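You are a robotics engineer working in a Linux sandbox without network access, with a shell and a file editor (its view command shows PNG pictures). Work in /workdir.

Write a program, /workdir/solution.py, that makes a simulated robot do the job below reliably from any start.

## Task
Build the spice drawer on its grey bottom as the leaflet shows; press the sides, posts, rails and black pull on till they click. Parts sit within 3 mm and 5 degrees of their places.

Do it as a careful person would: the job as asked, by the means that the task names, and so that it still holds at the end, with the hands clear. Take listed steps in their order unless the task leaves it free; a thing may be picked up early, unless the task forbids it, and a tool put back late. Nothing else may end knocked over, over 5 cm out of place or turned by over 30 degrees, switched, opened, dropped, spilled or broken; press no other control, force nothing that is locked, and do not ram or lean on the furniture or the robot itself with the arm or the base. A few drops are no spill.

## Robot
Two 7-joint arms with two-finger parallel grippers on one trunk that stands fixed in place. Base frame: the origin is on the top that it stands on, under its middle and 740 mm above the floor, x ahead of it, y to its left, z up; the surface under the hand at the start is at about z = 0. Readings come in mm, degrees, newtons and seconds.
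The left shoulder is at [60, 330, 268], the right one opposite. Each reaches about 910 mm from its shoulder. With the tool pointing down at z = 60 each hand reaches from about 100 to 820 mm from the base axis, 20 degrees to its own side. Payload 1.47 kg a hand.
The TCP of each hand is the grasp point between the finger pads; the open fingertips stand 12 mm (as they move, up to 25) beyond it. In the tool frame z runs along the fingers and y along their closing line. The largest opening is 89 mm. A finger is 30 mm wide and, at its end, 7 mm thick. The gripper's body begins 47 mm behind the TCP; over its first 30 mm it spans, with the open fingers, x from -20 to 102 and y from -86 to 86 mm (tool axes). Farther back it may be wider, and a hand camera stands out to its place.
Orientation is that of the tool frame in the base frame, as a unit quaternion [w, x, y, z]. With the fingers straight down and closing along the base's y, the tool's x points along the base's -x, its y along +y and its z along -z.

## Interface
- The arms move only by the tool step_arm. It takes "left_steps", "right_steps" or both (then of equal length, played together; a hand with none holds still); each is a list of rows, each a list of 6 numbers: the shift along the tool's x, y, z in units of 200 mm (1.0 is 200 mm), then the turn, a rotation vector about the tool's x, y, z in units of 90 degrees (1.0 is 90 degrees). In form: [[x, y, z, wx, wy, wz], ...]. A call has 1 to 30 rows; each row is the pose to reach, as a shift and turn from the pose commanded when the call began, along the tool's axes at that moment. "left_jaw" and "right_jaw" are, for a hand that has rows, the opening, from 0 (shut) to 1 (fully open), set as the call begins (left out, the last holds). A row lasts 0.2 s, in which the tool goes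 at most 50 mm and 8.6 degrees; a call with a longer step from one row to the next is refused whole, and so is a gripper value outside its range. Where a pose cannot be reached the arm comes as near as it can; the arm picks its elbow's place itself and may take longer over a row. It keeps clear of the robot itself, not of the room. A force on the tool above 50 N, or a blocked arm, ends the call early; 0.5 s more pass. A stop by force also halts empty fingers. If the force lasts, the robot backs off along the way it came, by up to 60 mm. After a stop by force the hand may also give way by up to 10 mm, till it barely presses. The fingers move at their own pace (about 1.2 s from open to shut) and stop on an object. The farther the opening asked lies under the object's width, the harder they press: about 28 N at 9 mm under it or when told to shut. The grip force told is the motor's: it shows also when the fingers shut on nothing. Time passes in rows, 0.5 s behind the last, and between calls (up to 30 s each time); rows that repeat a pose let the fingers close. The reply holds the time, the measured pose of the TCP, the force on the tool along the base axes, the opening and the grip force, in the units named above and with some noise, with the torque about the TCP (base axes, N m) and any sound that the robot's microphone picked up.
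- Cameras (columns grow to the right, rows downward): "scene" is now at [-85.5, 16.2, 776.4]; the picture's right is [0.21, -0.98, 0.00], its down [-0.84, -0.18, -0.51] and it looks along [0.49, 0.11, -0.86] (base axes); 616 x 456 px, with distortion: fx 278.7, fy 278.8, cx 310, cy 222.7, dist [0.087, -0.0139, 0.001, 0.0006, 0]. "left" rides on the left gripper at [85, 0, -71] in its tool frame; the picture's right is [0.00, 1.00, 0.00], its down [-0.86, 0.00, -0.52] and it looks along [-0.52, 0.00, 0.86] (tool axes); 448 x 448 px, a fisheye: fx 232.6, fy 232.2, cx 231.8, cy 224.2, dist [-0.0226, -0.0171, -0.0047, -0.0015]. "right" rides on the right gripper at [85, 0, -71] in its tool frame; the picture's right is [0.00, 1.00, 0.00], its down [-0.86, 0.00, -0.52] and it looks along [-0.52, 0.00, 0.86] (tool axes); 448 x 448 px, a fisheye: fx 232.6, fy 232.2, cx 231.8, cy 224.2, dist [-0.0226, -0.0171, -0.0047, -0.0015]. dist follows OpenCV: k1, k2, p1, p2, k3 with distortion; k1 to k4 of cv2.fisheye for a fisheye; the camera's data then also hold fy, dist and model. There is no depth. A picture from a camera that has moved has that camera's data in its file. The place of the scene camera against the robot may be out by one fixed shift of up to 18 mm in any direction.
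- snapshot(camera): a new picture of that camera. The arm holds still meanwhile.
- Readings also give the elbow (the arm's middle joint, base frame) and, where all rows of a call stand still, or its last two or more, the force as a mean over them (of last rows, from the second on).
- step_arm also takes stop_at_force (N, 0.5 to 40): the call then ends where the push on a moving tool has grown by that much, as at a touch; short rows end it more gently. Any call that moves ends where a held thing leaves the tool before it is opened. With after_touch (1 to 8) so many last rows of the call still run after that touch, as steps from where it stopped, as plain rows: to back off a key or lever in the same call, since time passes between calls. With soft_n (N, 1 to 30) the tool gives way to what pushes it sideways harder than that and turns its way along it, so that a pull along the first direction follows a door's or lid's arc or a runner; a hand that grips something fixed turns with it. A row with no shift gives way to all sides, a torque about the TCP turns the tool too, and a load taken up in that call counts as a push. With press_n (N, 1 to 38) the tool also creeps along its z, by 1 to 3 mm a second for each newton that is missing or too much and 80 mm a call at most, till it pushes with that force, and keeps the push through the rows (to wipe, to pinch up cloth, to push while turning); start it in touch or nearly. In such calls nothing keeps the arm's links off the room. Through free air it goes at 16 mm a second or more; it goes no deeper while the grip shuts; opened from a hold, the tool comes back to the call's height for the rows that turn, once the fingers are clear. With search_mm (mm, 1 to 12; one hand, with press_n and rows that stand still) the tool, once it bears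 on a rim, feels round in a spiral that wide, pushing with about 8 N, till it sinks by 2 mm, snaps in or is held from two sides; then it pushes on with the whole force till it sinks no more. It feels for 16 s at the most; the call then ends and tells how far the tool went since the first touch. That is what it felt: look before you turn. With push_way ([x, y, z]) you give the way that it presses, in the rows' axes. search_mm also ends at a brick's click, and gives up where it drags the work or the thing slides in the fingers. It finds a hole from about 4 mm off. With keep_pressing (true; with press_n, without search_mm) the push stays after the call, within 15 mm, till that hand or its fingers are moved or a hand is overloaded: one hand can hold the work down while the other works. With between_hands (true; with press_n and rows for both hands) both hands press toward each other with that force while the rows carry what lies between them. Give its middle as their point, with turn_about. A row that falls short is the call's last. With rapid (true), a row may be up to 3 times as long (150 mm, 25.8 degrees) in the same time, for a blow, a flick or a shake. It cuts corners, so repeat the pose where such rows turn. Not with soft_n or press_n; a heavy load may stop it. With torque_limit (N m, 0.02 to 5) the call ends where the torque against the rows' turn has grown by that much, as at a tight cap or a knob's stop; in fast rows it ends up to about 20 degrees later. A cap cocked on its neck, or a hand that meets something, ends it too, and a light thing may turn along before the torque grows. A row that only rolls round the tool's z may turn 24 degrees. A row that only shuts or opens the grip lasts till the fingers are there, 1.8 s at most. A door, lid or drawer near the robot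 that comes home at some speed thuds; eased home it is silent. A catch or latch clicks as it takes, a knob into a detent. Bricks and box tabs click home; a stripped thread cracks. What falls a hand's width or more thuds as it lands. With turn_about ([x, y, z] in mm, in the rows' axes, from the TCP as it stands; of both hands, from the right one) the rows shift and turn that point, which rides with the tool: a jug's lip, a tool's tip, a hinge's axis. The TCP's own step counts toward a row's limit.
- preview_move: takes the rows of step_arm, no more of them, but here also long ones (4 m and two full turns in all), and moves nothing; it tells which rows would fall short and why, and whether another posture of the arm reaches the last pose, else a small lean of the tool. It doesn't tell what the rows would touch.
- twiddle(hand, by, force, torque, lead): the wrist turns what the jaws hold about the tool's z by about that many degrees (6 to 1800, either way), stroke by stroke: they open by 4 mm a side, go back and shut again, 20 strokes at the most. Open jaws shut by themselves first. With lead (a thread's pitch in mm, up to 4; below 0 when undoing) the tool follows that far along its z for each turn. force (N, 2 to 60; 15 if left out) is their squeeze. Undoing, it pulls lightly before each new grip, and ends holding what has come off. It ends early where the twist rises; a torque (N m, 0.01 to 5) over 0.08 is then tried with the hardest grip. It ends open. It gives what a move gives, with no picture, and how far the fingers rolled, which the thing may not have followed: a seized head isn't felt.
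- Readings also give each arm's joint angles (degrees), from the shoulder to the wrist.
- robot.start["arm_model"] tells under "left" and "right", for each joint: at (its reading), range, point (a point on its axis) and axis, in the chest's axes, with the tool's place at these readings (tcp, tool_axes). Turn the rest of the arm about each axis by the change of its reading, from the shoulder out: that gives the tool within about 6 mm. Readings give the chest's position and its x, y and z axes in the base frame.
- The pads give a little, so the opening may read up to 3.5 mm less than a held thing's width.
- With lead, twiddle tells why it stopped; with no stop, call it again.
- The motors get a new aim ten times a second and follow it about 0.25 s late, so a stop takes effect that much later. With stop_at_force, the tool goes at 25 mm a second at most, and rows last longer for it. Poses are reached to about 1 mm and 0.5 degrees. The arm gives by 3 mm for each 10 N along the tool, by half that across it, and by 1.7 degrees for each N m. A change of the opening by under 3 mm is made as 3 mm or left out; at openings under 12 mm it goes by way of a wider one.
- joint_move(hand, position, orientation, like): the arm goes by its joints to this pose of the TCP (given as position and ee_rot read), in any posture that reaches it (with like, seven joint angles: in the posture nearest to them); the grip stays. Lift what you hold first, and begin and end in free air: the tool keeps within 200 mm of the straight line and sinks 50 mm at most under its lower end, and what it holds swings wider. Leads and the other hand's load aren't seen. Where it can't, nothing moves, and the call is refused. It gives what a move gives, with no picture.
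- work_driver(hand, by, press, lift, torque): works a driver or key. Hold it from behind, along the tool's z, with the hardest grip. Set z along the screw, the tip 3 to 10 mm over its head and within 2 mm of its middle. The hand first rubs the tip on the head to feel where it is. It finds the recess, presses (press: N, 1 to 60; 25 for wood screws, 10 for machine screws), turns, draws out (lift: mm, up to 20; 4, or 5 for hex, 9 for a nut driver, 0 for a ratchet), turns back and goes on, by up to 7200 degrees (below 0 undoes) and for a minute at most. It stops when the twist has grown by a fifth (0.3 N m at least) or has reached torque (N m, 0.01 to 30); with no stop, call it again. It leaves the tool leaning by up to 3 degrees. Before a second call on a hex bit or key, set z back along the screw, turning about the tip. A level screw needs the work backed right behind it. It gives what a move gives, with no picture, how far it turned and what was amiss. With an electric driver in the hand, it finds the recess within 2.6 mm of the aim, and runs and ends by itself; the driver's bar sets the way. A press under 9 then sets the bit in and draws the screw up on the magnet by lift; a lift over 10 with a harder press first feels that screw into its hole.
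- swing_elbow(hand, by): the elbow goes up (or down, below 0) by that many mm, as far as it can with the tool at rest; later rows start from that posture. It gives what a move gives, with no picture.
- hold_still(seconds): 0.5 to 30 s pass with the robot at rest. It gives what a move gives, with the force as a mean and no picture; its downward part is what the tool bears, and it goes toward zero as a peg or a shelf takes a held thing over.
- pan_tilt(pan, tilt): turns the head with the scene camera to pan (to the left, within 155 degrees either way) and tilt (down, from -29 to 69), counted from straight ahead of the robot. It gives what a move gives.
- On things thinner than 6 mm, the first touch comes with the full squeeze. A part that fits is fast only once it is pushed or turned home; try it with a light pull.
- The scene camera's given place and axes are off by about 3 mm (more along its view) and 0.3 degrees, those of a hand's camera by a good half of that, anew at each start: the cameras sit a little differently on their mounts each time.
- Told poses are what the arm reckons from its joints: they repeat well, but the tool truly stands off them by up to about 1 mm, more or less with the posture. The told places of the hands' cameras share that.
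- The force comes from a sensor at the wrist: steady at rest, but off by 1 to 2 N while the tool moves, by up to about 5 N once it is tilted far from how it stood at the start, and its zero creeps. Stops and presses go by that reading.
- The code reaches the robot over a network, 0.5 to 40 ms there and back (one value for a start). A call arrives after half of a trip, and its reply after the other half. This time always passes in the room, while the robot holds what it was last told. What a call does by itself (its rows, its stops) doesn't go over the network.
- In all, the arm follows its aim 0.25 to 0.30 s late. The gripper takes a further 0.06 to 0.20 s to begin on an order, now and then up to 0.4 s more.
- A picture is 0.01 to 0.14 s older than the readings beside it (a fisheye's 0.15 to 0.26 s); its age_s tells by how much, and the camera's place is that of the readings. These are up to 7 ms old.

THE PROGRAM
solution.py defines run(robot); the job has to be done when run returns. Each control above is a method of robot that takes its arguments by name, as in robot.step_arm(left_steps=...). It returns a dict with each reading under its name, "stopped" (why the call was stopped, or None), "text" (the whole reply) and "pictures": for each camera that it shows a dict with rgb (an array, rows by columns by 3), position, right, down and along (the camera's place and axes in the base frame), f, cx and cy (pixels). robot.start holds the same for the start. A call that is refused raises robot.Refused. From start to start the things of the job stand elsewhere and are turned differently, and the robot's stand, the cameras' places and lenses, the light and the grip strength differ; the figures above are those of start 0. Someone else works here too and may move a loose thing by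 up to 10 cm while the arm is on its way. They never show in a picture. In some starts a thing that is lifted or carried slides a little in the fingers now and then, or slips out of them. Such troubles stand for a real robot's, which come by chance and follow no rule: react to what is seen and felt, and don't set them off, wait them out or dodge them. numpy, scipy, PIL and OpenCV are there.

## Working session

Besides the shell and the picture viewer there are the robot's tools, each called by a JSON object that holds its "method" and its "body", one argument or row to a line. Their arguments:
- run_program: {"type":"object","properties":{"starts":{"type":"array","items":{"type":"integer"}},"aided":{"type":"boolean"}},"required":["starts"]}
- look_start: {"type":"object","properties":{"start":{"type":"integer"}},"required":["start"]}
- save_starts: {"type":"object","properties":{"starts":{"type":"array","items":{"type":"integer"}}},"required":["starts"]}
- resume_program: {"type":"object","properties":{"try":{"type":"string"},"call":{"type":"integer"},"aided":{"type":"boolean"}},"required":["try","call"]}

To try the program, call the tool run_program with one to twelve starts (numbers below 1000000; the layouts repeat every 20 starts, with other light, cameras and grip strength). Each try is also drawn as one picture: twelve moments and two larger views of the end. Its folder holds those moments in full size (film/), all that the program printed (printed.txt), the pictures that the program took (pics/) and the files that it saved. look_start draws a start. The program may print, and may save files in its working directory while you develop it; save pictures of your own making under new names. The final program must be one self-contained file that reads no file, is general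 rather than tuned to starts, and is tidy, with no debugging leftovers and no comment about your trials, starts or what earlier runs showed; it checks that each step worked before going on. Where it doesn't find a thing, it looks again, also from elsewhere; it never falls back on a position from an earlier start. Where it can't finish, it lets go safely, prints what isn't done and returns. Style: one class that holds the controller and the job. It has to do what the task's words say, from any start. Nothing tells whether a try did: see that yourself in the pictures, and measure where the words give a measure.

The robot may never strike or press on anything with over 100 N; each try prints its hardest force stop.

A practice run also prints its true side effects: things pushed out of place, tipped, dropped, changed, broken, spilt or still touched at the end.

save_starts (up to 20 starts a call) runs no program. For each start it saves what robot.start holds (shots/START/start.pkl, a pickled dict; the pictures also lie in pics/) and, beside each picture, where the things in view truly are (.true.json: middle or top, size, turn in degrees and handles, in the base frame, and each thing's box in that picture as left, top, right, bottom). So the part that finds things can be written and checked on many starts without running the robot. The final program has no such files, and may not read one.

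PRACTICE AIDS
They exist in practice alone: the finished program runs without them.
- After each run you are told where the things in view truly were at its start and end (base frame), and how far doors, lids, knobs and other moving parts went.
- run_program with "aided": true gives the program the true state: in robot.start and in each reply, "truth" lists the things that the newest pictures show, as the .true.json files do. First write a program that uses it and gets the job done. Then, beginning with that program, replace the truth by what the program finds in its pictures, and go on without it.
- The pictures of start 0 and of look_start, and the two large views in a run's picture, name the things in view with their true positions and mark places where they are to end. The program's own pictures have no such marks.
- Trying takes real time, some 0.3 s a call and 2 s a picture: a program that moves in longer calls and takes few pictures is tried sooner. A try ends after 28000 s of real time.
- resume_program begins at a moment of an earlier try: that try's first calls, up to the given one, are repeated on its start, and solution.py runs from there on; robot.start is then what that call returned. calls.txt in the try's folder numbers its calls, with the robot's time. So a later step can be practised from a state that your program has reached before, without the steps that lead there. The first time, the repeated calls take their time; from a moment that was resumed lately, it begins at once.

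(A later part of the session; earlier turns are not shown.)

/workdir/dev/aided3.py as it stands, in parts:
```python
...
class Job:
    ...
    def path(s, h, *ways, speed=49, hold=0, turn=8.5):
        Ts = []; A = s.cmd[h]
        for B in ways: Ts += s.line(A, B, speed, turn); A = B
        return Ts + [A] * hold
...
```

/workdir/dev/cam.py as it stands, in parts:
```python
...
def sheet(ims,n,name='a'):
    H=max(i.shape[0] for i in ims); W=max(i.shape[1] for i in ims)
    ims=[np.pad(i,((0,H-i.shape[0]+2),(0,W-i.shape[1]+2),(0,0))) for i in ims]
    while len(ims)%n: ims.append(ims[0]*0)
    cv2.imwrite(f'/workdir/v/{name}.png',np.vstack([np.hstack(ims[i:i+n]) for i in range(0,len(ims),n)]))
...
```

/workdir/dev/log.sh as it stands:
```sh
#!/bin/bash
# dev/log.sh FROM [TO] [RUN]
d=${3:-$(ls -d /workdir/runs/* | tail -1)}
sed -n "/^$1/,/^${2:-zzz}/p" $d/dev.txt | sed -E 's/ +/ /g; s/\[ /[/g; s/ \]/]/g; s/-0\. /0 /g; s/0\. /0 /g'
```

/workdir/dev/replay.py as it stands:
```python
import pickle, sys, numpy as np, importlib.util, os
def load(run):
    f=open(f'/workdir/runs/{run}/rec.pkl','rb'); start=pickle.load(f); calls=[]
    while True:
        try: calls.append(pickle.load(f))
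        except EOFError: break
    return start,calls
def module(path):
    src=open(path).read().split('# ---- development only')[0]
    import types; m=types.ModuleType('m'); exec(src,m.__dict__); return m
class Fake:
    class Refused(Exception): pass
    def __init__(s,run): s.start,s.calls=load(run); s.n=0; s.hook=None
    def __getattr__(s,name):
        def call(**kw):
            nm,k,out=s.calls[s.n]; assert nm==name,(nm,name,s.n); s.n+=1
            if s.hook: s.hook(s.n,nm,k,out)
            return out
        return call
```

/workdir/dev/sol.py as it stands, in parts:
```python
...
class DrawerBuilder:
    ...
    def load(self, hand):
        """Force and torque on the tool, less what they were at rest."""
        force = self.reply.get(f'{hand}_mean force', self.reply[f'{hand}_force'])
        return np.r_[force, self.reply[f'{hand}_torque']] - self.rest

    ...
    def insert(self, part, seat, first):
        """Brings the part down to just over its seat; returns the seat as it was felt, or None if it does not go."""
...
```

View /workdir/v/a.png

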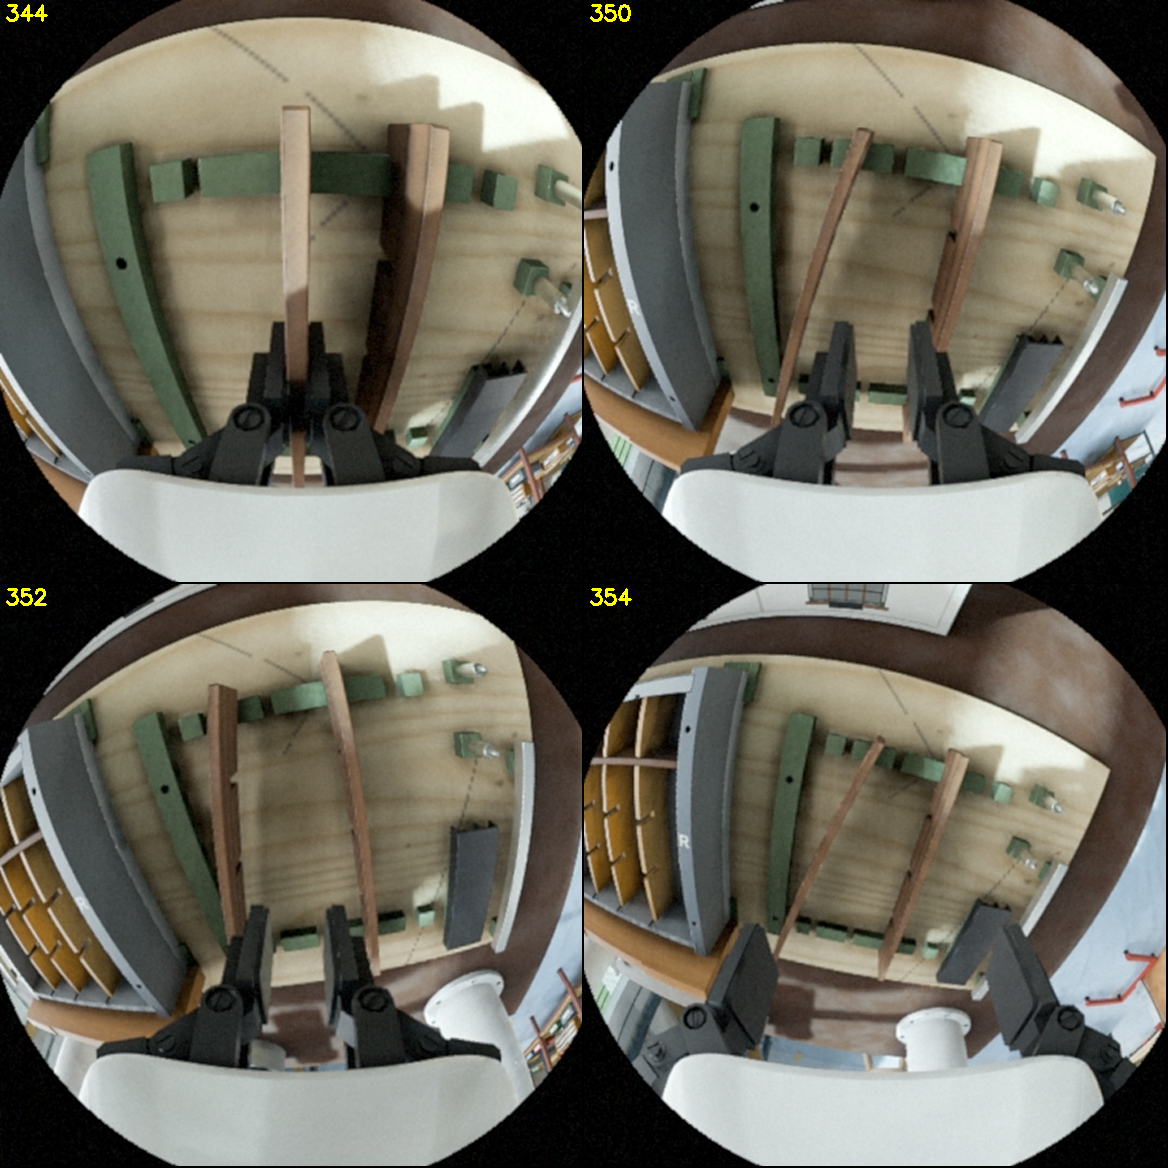

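```bash
cd /workdir; for d in runs/009* runs/010* runs/011* runs/012* runs/013* runs/014* runs/015* runs/016* runs/017*; do echo $d $(stat -c '%w %y' $d/calls.txt | cut -c12-19,47-55) $(stat -c '%y' $d/solution.py | cut -c12-19) $(stat -c '%y' $d/film.png | cut -c12-19) $(tail -1 $d/calls.txt); done; for r in 013_start21 014_start22 015_start22 016_start23 017_start23; do echo $r; grep -c . runs/$r/dev.txt; grep -E "thud|left the tool|SET DOWN" runs/$r/dev.txt | head; tail -2 runs/$r/printed.txt; done
```

```text
runs/009_start0 17:58:03 00:00:00 17:37:51 00:00:00 435 569.2 s snapshot
runs/010_start12 18:00:36 00:00:00 18:00:26 00:00:00 3 5.7 s snapshot
runs/010_start13 18:00:36 00:00:00 18:00:26 00:00:00 3 5.9 s snapshot
runs/010_start2 18:00:36 00:00:00 18:00:25 00:00:00 3 6.1 s snapshot
runs/010_start4 18:00:34 00:00:00 18:00:24 00:00:00 3 5.8 s snapshot
runs/011_start12 18:30:27 00:00:00 18:05:19 00:00:00 300 419.5 s snapshot
runs/011_start13 18:09:44 00:00:00 18:05:19 00:00:00 90 125.5 s snapshot
runs/012_start13 18:54:14 00:00:00 18:48:03 00:00:00 130 146.1 s snapshot
runs/013_start21 19:16:33 00:00:00 19:01:33 00:00:00 282 323.2 s step_arm
runs/014_start22 20:07:47 00:00:00 20:03:09 00:00:00 103 134.5 s step_arm
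runs/015_start22 20:17:33 00:00:00 20:10:05 00:00:00 144 185.2 s step_arm
runs/016_start23 20:34:50 00:00:00 20:19:15 00:00:00 297 295.3 s step_arm
runs/017_start23 21:15:54 00:00:00 20:45:12 00:00:00 504 575.8 s step_arm
013_start21
275
Stopped: the front is not to be found.
Not done: front, oak divider 1, oak divider 2, oak divider 3, walnut divider 1, walnut divider 2, walnut divider 3, post 1, post 2, post 3, post 4, left rail, right rail, pull
014_start22
91
Stopped: the back does not sit right.
Not done: back, front, oak divider 1, oak divider 2, oak divider 3, walnut divider 1, walnut divider 2, walnut divider 3, post 1, post 2, post 3, post 4, left rail, right rail, pull
015_start22
43
016_start23
293
Stopped: the front is not to be found.
Not done: front, oak divider 1, oak divider 2, oak divider 3, walnut divider 1, walnut divider 2, walnut divider 3, post 1, post 2, post 3, post 4, left rail, right rail, pull
017_start23
378
   SET DOWN #134
   SET DOWN #308
      heard thud 389.6
      STOP stopped in row 8 (right hand): the held thing left the tool; the commanded pose is now the measured one
   SET DOWN #464
   SET DOWN #471
   SET DOWN #478
   SET DOWN #485
   SET DOWN #492
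   SET DOWN #499
Stopped: the walnut divider 3 does not go in.
Not done: walnut divider 3, post 1, post 2, post 3, post 4, left rail, right rail, pull
```

```bash
cd /workdir; dev/log.sh "left side" "walnut divider 2" runs/017_start23 | grep -v -E "press|fit see|mount" | cut -c1-150 | head -230
```

```text
left side 36.6 #20
 fit <genexpr> [0.1 0.15 -0.04 0 0 -0.02] 0.80 78
 held #27 True kept 0.84 [0.17 0.52] slid 0.84 [0.16 0.44 0.1]
 held #29 True kept 0.83 [0.15 0.31] slid 0.85 [0.11 0.16 -0.09]
 #30 insert err [-0.4 0.4 0.17 0.11 0.11 -0.04] [0 0 -3.5]
 felt [0.1 0.2 0 0 0 0.02] grip [-0.64 0 0.54 0 0 0.]
 heard snap 55.1
 fit check [-0.03 -0.93 0.34 0 0.09 -0.03] 0.91 78
right side 61.3 #44
 fit <genexpr> [0.36 -0.58 -0.1 0 0 -0.03] 0.81 78
 held #51 True kept 0.80 [-0.29 -0.23] slid 0.82 [-0.29 1.68 0.59]
 held #53 True kept 0.75 [0.23 0.03] slid 0.81 [0.23 2.05 0.95]
 #54 insert err [-0.18 0.17 -0.31 0 0.11 0.17] [0 0.4 0.3]
 felt None grip [-0.28 0 -0.1 0 0 0.]
 held #134 False kept 0.52 [-0.1 0.56] slid 0.83 [-0.03 -5.22 0.57]
 SET DOWN #134
 STOP stopped in row 14 (right hand): the force on the tool changed by as much as was asked; the commanded pose now lies on the row's line, as far alo
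 held #141 True kept 0.78 [0.22 0.04] slid 0.80 [0.27 2.54 1.08]
 held #143 True kept 0.70 [0.02 -0.32] slid 0.78 [0.14 -3.68 -0.47]
 #144 insert err [-0.96 -1.05 -0.22 0.11 0 -0.02] [-0.2 -0.5 -0.5]
 felt [-0.46 -0.65 0 0 0 0.01] grip [-0.38 0 -0.2 0 0 0.]
 heard snap 168.1
 fit check [0.13 0.01 0.08 0 0.02 0.] 0.76 78
back 174.5 #158
 fit <genexpr> [1.24 0.5 0.06 0 0 0.08] 0.70 62
 held #165 True kept 0.78 [0.48 -0.06] slid 0.82 [-0.01 0.02 1.3]
 held #167 True kept 0.72 [0.29 -0.84] slid 0.76 [-0.04 -2.15 -1.06]
 #168 insert err [1.25 -1.38 0.37 0 -0.16 0.05] [-0.3 0.6 2.6]
 #169 g56 aim -1.5 0.0 0.0 6.0 -1.1 | is -0.1 -1.4 -1.1 6.2 -0.3 | F 0.2 0.3 0.3 0.2 0.2
 #170 g56 aim -1.5 0.0 0.0 6.0 -3.3 | is -0.1 -0.9 -0.6 5.7 -3.8 | F 0.5 0.1 0.5 0.1 -0.1
 heard pop 190.5
 #171 g56 aim 0.1 0.1 0.2 -1.1 -3.3 | is 1.0 -1.6 -0.5 -0.7 -3.4 | F -0.3 0.5 1.6 0.6 0.6
 heard snap 191.3
 #172 g56 aim 0.0 0.2 1.0 -3.3 -3.3 | is 0.8 -0.6 -0.9 -2.7 -3.0 | F -0.4 1.6 1.2 0.6 -0.1
 #173 insert err [0.78 -1.64 0.57 -0.24 -0.08 -0.02] [0.8 0.3 -0.1]
 felt [-0.92 2.11 0 0 0 0.08] grip [-0.71 0 -10.66 0 0 0.]
 fit check [0.14 -0.1 -0.07 0 0.39 -0.08] 0.91 62
front 200.3 #180
 fit <genexpr> [-0.05 0.67 -0.07 0 0 -0.05] 0.71 126
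 held #187 True kept 0.86 [0.13 0.28] slid 0.86 [0.11 -0.18 -0.04]
 held #189 True kept 0.84 [1.17 -0.82] slid 0.83 [1.2 0.41 0.38]
 #190 insert err [1.47 -0.12 -1.74 -0.16 -0.32 0.1] [0.6 -0.5 -4.]
 #191 g56 aim -1.5 0.0 0.0 6.0 -1.1 | is -0.2 -0.1 0.2 3.6 -1.8 | F 0.2 0.4 0.1 0.1 -0.1
 #192 g56 aim -1.5 0.1 0.0 6.0 -3.3 | is 0.0 0.3 0.3 3.0 -4.4 | F 0.2 -0.0 0.0 0.3 0.1
 #193 g56 aim 0.1 0.0 0.0 -1.1 -3.3 | is 0.6 -0.3 -0.4 -3.0 -4.7 | F -0.0 0.6 0.1 0.1 0.3
 heard pop 218.5
 #194 g56 aim 0.1 0.2 0.0 -3.3 -3.3 | is 0.7 -0.1 -0.1 -4.8 -4.8 | F -0.5 0.2 0.0 -0.0 0.3
 heard snap 221.2
 #195 insert err [0.57 0.01 -1.54 0 0 0.05] [0.2 0.1 0.5]
 felt [-1.24 0.34 0 0 0 -0.11] grip [-0.5 0 -9.33 0 0 0.]
 fit check [0.73 -0.03 0.12 0 0.11 0.04] 0.85 128
oak divider 1 228.4 #202
 fit <genexpr> [0.87 -0.21 -0.04 0 0 -0.01] 0.84 52
 held #209 True kept 0.83 [0.35 0.06] slid 0.86 [-0.02 1.37 2.24]
 held #211 True kept 0.80 [0.55 -0.14] slid 0.83 [0.46 1.43 1.79]
 #212 insert err [0.02 1.85 -1.49 0.23 -0.23 -0.02] [-0.1 0 4.5]
 #213 g56 aim -0.9 0.0 0.0 6.0 -1.1 | is -0.9 1.2 1.1 4.3 -2.1 | F -0.1 0.1 0.1 0.1 0.1
 #214 g56 aim -0.9 0.0 0.0 6.0 -3.3 | is -1.0 0.9 0.8 3.6 -4.6 | F 0.0 0.2 0.1 0.2 -0.1
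 #215 g56 aim 0.1 0.0 0.0 -1.1 -3.3 | is -0.1 0.9 0.8 -1.6 -4.4 | F 1.4 -0.3 0.0 1.4 0.1
 #216 g56 aim 0.9 0.8 0.0 -1.1 -3.3 | is 0.9 1.9 0.8 -3.1 -4.5 | F -2.6 1.6 0.7 -0.7 0.5
 #217 g56 aim 0.3 1.6 0.3 -2.2 -3.3 | is 0.9 1.9 0.8 -4.0 -4.0 | F -0.8 0.5 0.1 -0.1 0.1
 #218 g56 aim 0.1 1.7 0.3 -3.3 -3.3 | is 0.8 1.9 0.8 -3.9 -3.9 | F -0.8 0.2 -0.0 -0.0 0.1
 #219 insert err [0.92 0.27 -1.33 0.23 -0.12 0.11] [-0.2 0.1 0.2]
 felt [-0.24 -0.21 0 0 0 -0.35] grip [-0.35 0 -8.92 0 -0.69 0.]
 fit check [0.44 0.02 -0.23 0 0.06 0.] 0.79 46
oak divider 2 258.6 #226
 fit <genexpr> [0.88 0.18 -0.13 0 0 -0.03] 0.76 52
 held #233 True kept 0.82 [0.89 0.11] slid 0.85 [0.61 2.11 2.86]
 held #235 True kept 0.79 [0.92 0.12] slid 0.83 [0.71 1.55 2.24]
 #236 insert err [-0.18 0.68 -1.07 0.23 -0.34 0.14] [0.1 0.1 -0.]
 #237 g56 aim -0.9 0.0 0.0 6.0 -1.1 | is 0.0 0.7 0.7 4.7 -1.6 | F -0.5 -0.1 -0.5 0.1 0.8
 #238 g56 aim -1.0 0.0 -0.1 6.0 -3.3 | is -0.2 0.9 0.4 4.4 -3.8 | F -0.2 -0.0 -0.6 0.1 0.3
 #239 g56 aim 0.1 -0.2 -0.4 -1.1 -3.3 | is 0.9 0.5 0.4 -1.9 -3.7 | F 0.5 -0.7 -0.6 1.0 -0.3
 #240 g56 aim 0.7 0.6 -0.6 -1.1 -3.3 | is 0.6 0.4 0.4 -0.4 -4.4 | F 0.1 -1.3 -1.3 3.1 -0.3
 #241 g56 aim 1.1 1.4 -1.2 -1.1 -3.3 | is 0.6 0.8 -0.1 -0.2 -4.8 | F -1.6 -2.6 -1.0 2.5 0.4
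 #242 g56 aim 0.7 0.1 -1.6 -2.2 -3.3 | is 0.5 0.3 -0.2 -3.6 -4.6 | F -0.4 -0.9 -0.7 0.1 -0.3
 #243 g56 aim 0.6 -0.3 -1.9 -3.3 -3.3 | is 0.6 0.4 -0.1 -3.6 -4.6 | F -0.0 -0.5 -0.1 0.5 -0.1
 #244 insert err [0.4 1.01 -0.91 0 0.01 0.12] [0.1 0 0.1]
 felt [0.07 -1.69 0 0 0 -0.44] grip [-0.22 0 -8.73 0 -0.93 0.]
 fit check [0.62 0.18 -0.14 0 -0.09 -0.29] 0.74 46
oak divider 3 286.2 #251
 fit <genexpr> [1.19 -0.06 -0.17 0 0 -0.05] 0.67 52
 held #258 True kept 0.79 [0.26 0.25] slid 0.83 [0 0.94 1.71]
 held #260 True kept 0.83 [0.01 0.3] slid 0.84 [-0.21 0.97 1.6]
 #261 insert err [-0.38 0.79 -0.93 0.34 -0.34 0.05] [-0.1 -0.2 -0.]
 #262 g56 aim -0.9 0.0 0.0 6.0 -1.1 | is -1.0 1.1 1.5 5.2 -1.6 | F -0.3 0.1 0.0 0.1 0.2
 #263 g56 aim -1.0 0.0 0.0 6.0 -3.3 | is -1.0 1.1 1.5 5.2 -1.6 | F -2.8 0.1 0.4 0.1 3.1
 #264 g56 aim -0.9 0.0 0.8 6.0 -1.1 | is -0.7 1.1 1.5 4.1 -0.0 | F -2.7 0.1 0.2 -0.0 3.2
 #265 g56 aim -0.9 0.0 1.6 6.0 -1.1 | is -1.1 1.2 2.9 5.0 -0.5 | F -1.3 0.1 -0.5 0.1 1.0
 #266 g56 aim -1.2 0.0 1.5 6.0 -2.2 | is -1.0 1.2 3.0 5.1 -0.4 | F -3.3 0.0 0.0 0.1 3.6
 #267 g56 aim -0.9 0.0 0.4 6.0 -1.1 | is -1.0 1.3 2.6 4.9 -0.3 | F -3.6 -0.0 1.6 0.1 3.6
 #268 g56 aim -0.9 0.0 -0.6 6.0 -1.1 | is -0.9 1.2 2.4 4.7 -0.0 | F -3.6 -0.0 1.5 0.2 3.6
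 #269 g56 aim -0.9 0.0 -1.4 6.0 -1.1 | is -0.9 1.1 2.3 4.7 -0.0 | F -4.0 -0.1 1.6 0.0 4.0
 #270 g56 aim -0.9 0.0 -2.2 6.0 -1.1 | is -0.9 1.0 2.3 4.6 -0.1 | F -3.8 0.0 1.8 0.1 3.8
 #271 g56 aim -0.9 0.0 -1.0 6.0 -1.1 | is -0.8 0.9 2.2 4.6 -0.0 | F -3.8 -0.1 1.7 0.1 3.8
 #272 g56 aim -0.9 0.0 0.0 6.0 -1.1 | is -0.8 0.9 2.2 4.6 -0.0 | F -3.6 0.0 1.7 0.1 3.7
 #273 g56 aim -0.9 0.0 1.0 6.0 -1.1 | is -0.8 1.0 2.2 4.5 -0.1 | F -3.1 0.0 0.5 0.0 3.4
 #274 g56 aim -0.9 0.0 2.0 6.0 -1.1 | is -0.8 1.0 2.7 4.4 -0.0 | F -5.0 -0.0 -1.3 -0.0 3.9
 #275 g56 aim -0.9 0.0 2.8 6.0 -1.1 | is -0.8 1.1 2.8 4.4 -0.0 | F -4.8 -0.1 -1.3 0.1 3.8
 #276 g56 aim -0.9 0.0 1.6 6.0 -1.1 | is -0.7 1.0 2.7 4.4 -0.0 | F -3.1 -0.0 -0.0 0.1 3.3
 #277 g56 aim -0.9 0.0 0.4 6.0 -1.1 | is -0.7 1.0 2.7 4.3 -0.1 | F -3.1 -0.0 -0.1 -0.0 3.2
 #278 g56 aim -0.9 0.0 -0.8 6.0 -1.1 | is -0.8 0.7 1.5 5.3 -0.3 | F -2.3 -0.0 1.0 0.1 2.3
 #279 g56 aim -0.9 0.0 -2.0 6.0 -1.1 | is -0.8 0.0 0.8 4.7 -0.4 | F -3.7 -0.0 1.9 0.0 3.6
 #280 g56 aim -0.9 0.0 -3.0 6.0 -1.1 | is -0.7 0.2 0.6 4.4 -0.0 | F -3.7 -0.1 1.8 0.1 3.7
 #281 g56 aim -0.9 0.0 -1.5 6.0 -1.1 | is -0.7 0.6 0.5 4.3 -0.1 | F -3.1 0.0 1.4 0.2 3.4
 #282 g56 aim -0.9 0.0 0.0 6.0 -1.1 | is -0.7 0.8 0.7 4.6 -0.1 | F -2.4 0.0 -0.0 0.1 3.3
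 #283 g56 aim -0.9 0.0 1.5 6.0 -1.1 | is -1.0 1.0 1.8 4.4 -0.1 | F -2.1 -0.0 -1.3 -0.1 3.1
 felt None grip [0.27 0 -8.61 0 1.5 -0.]
 held #286 True kept 0.72 [1.2 -0.07] slid 0.85 [-0.29 -2.34 0.79]
 #287 insert err [-0.69 1.38 -0.89 0.34 -0.12 0.02] [-0.1 0.1 0.1]
 #288 g56 aim 0.9 0.0 0.0 -1.1 6.0 | is 0.9 1.3 1.9 -2.2 5.6 | F -0.3 0.1 0.0 -0.0 0.2
 #289 g56 aim 0.8 0.0 0.0 -3.3 6.0 | is 1.0 1.3 1.8 -4.4 5.2 | F -0.1 -0.1 -0.1 0.2 -0.0
 #290 g56 aim -0.1 0.0 0.0 -3.3 -1.1 | is -0.0 1.3 1.0 -4.3 -2.0 | F -0.2 0.1 -0.4 -0.1 0.2
 #291 g56 aim -0.1 0.0 -0.1 -3.3 -3.3 | is 0.2 1.3 1.4 -4.7 -4.2 | F 0.5 -0.0 -0.2 0.1 0.2
 #292 insert err [0.46 1.02 -0.59 0.23 -0.12 -0.06] [0.9 0.4 0.4]
 felt [0.36 -1.02 0 0 0 -0.03] grip [0.27 0 -8.61 0 1.5 -0.]
 fit check [0.31 -0.01 0.24 0 -0.06 0.03] 0.84 46
walnut divider 1 332.2 #299
 fit <genexpr> [0.68 0.17 0.07 0 0 0.11] 0.84 50
 held #306 True kept 0.75 [-0.17 0.19] slid 0.84 [0.32 -10.09 -2.23]
 held #308 False kept 0.45 [-1.33 0.15] slid 0.77 [0.85 -10.87 3.4]
 SET DOWN #308
 STOP stopped in row 11 (right hand): the force on the tool changed by as much as was asked; the commanded pose now lies on the row's line, as far alo
 held #315 True kept 0.77 [-1.07 0.52] slid 0.83 [-0.7 -9.35 -2.37]
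 held #317 True kept 0.77 [-1.09 -0.14] slid 0.83 [-0.92 -1.4 0.8]
 #318 insert err [1.12 -1.26 -0.13 0.08 0.08 0.17] [0.3 0.1 0.4]
 #319 g56 aim -3.0 0.0 0.0 6.0 -1.1 | is -1.5 -2.0 -0.9 6.7 -0.8 | F 0.4 -0.1 0.0 0.2 -0.1
 #320 g56 aim -2.9 0.0 0.0 6.0 -3.3 | is -1.3 -1.7 -0.6 6.2 -3.0 | F 0.7 -0.1 -0.0 0.3 -0.3
 #321 g56 aim 0.1 0.0 0.0 -1.1 -3.3 | is 1.1 -1.3 -0.2 -0.9 -3.2 | F 0.3 -0.1 -0.2 0.0 -0.2
 #322 g56 aim 0.2 0.0 0.0 -3.3 -3.3 | is 1.5 -1.4 -0.3 -2.7 -3.0 | F -0.3 -0.1 -0.0 -0.3 0.0
 #323 insert err [1.84 -0.97 0.17 0.08 0.08 0.27] [-0.4 0 -0.3]
 #324 g45 aim 0.0 0.0 0.0 -1.1 -1.1 | is 1.5 -1.5 -1.0 -0.8 -1.2 | F 0.4 -0.1 -0.2 0.5 -0.6
 #325 g45 aim 0.1 0.0 0.0 -3.3 -3.3 | is 1.6 -0.8 -0.6 -2.9 -3.1 | F 0.3 0.2 0.0 0.6 -0.6
 #326 insert err [1.47 -0.88 -0.03 0.08 0.08 0.27] [-0.1 -0.3 0.1]
 #327 g22.5 aim 0.0 0.0 0.0 -1.1 -1.1 | is 1.3 -1.1 -0.9 -0.8 -1.0 | F 0.3 0.2 -0.2 0.2 -0.5
 #328 g22.5 aim 0.1 0.0 0.0 -3.3 -3.3 | is 1.4 -0.8 -0.3 -2.9 -3.1 | F 0.5 -0.0 1.0 0.5 -0.1
 #329 insert err [1.37 -0.62 0.47 0.08 0.08 0.13] [-0.2 0 0.2]
 felt [-0.26 0.86 0 0 0 0.04] grip [27.84 0 -8.17 0 0 0.]
 fit check [0.12 -0.13 -0.44 0 -0.06 0.14] 0.88 50
walnut divider 2 378.7 #337
```

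```bash
cd /workdir; ls shots | head -30 | tr '\n' ' '; ls shots/0 shots/0/pics 2>/dev/null; python - <<'E'
import json,glob
seen={}
for f in glob.glob('shots/0/**/*.true.json',recursive=True):
    d=json.load(open(f)); 
    for t in (d if isinstance(d,list) else d.get('things',[])):
        seen.setdefault(t['name'],t)
for k,v in seen.items(): print(v)
E
```

```text
0 1 10 11 12 13 14 15 16 17 18 19 2 3 4 5 6 7 8 9 shots/0:
pics
start.pkl

shots/0/pics:
000_left.json
000_left.png
000_left.true.json
000_right.json
000_right.png
000_right.true.json
000_scene.json
000_scene.png
000_scene.true.json
{'name': 'drawer back', 'centre': [355.0, -232.0, 43.0], 'size': [241.0, 12.0, 56.0], 'yaw': 0.0, 'tilt': 0, 'foot_top_z': [15.0, 71.0], 'box': [416, 201, 429, 284]}
{'name': 'oak drawer front', 'centre': [355.0, 549.0, 71.0], 'size': [290.0, 36.0, 103.0], 'yaw': 180.0, 'tilt': 0, 'foot_top_z': [19.0, 122.0], 'box': [129, 144, 196, 238]}
{'name': 'oak divider', 'centre': [355.0, 352.0, 38.0], 'size': [230.0, 6.0, 45.0], 'yaw': 0.0, 'tilt': 0, 'foot_top_z': [15.0, 60.0], 'box': [217, 175, 247, 243]}
{'name': 'walnut divider', 'centre': [355.0, -112.0, 38.0], 'size': [233.0, 6.0, 45.0], 'yaw': 0.0, 'tilt': 0, 'foot_top_z': [15.0, 60.0], 'box': [374, 198, 386, 273]}
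{'name': 'left drawer side', 'centre': [355.0, 310.0, 50.0], 'size': [14.0, 260.0, 66.0], 'yaw': -90.0, 'tilt': 0, 'foot_top_z': [18.0, 83.0], 'box': [225, 169, 260, 248]}
{'name': 'right drawer side', 'centre': [355.0, -70.0, 50.0], 'size': [14.0, 260.0, 66.0], 'yaw': -90.0, 'tilt': 0, 'foot_top_z': [18.0, 83.0], 'box': [358, 188, 375, 274]}
{'name': 'rail post', 'centre': [445.0, 485.0, 39.0], 'size': [10.0, 10.0, 40.0], 'yaw': -90.0, 'tilt': 0, 'foot_top_z': [19.0, 59.0], 'box': [201, 174, 206, 182]}
{'name': 'gallery rail', 'centre': [305.0, 483.0, 34.0], 'size': [12.0, 210.0, 13.0], 'yaw': -90.0, 'tilt': 0, 'foot_top_z': [27.0, 40.0], 'box': [170, 187, 203, 242]}
```

```bash
cd /workdir; python - <<'E'
import sys; sys.path.insert(0,'dev')
import cam, cv2
from replay import *
s,c=load('017_start23')
ims=[]
for n in (159,344,350,352):
    if 'pictures' not in c[n-1][2] or not c[n-1][2]['pictures']: continue
    p=list(c[n-1][2]['pictures'].values())[0]; im=np.ascontiguousarray(np.asarray(p['rgb'])[...,::-1])
    im=(255*(im/255.)**0.75).astype(np.uint8)[150:400,270:448]
    ims.append(cv2.resize(im,None,fx=2.6,fy=2.6,interpolation=cv2.INTER_CUBIC))
print([i+1 for i in range(155,170) if c[i][0]=='snapshot'])
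for n in [i+1 for i in range(155,163) if c[i][0]=='snapshot']:
    p=list(c[n-1][2]['pictures'].values())[0]; im=np.ascontiguousarray(np.asarray(p['rgb'])[...,::-1])
    im=(255*(im/255.)**0.75).astype(np.uint8)[150:400,250:428]
    ims.append(cv2.resize(im,None,fx=2.6,fy=2.6,interpolation=cv2.INTER_CUBIC))
cam.sheet(ims,4,'a')
E
```

```text
[158, 160, 165, 167]
```

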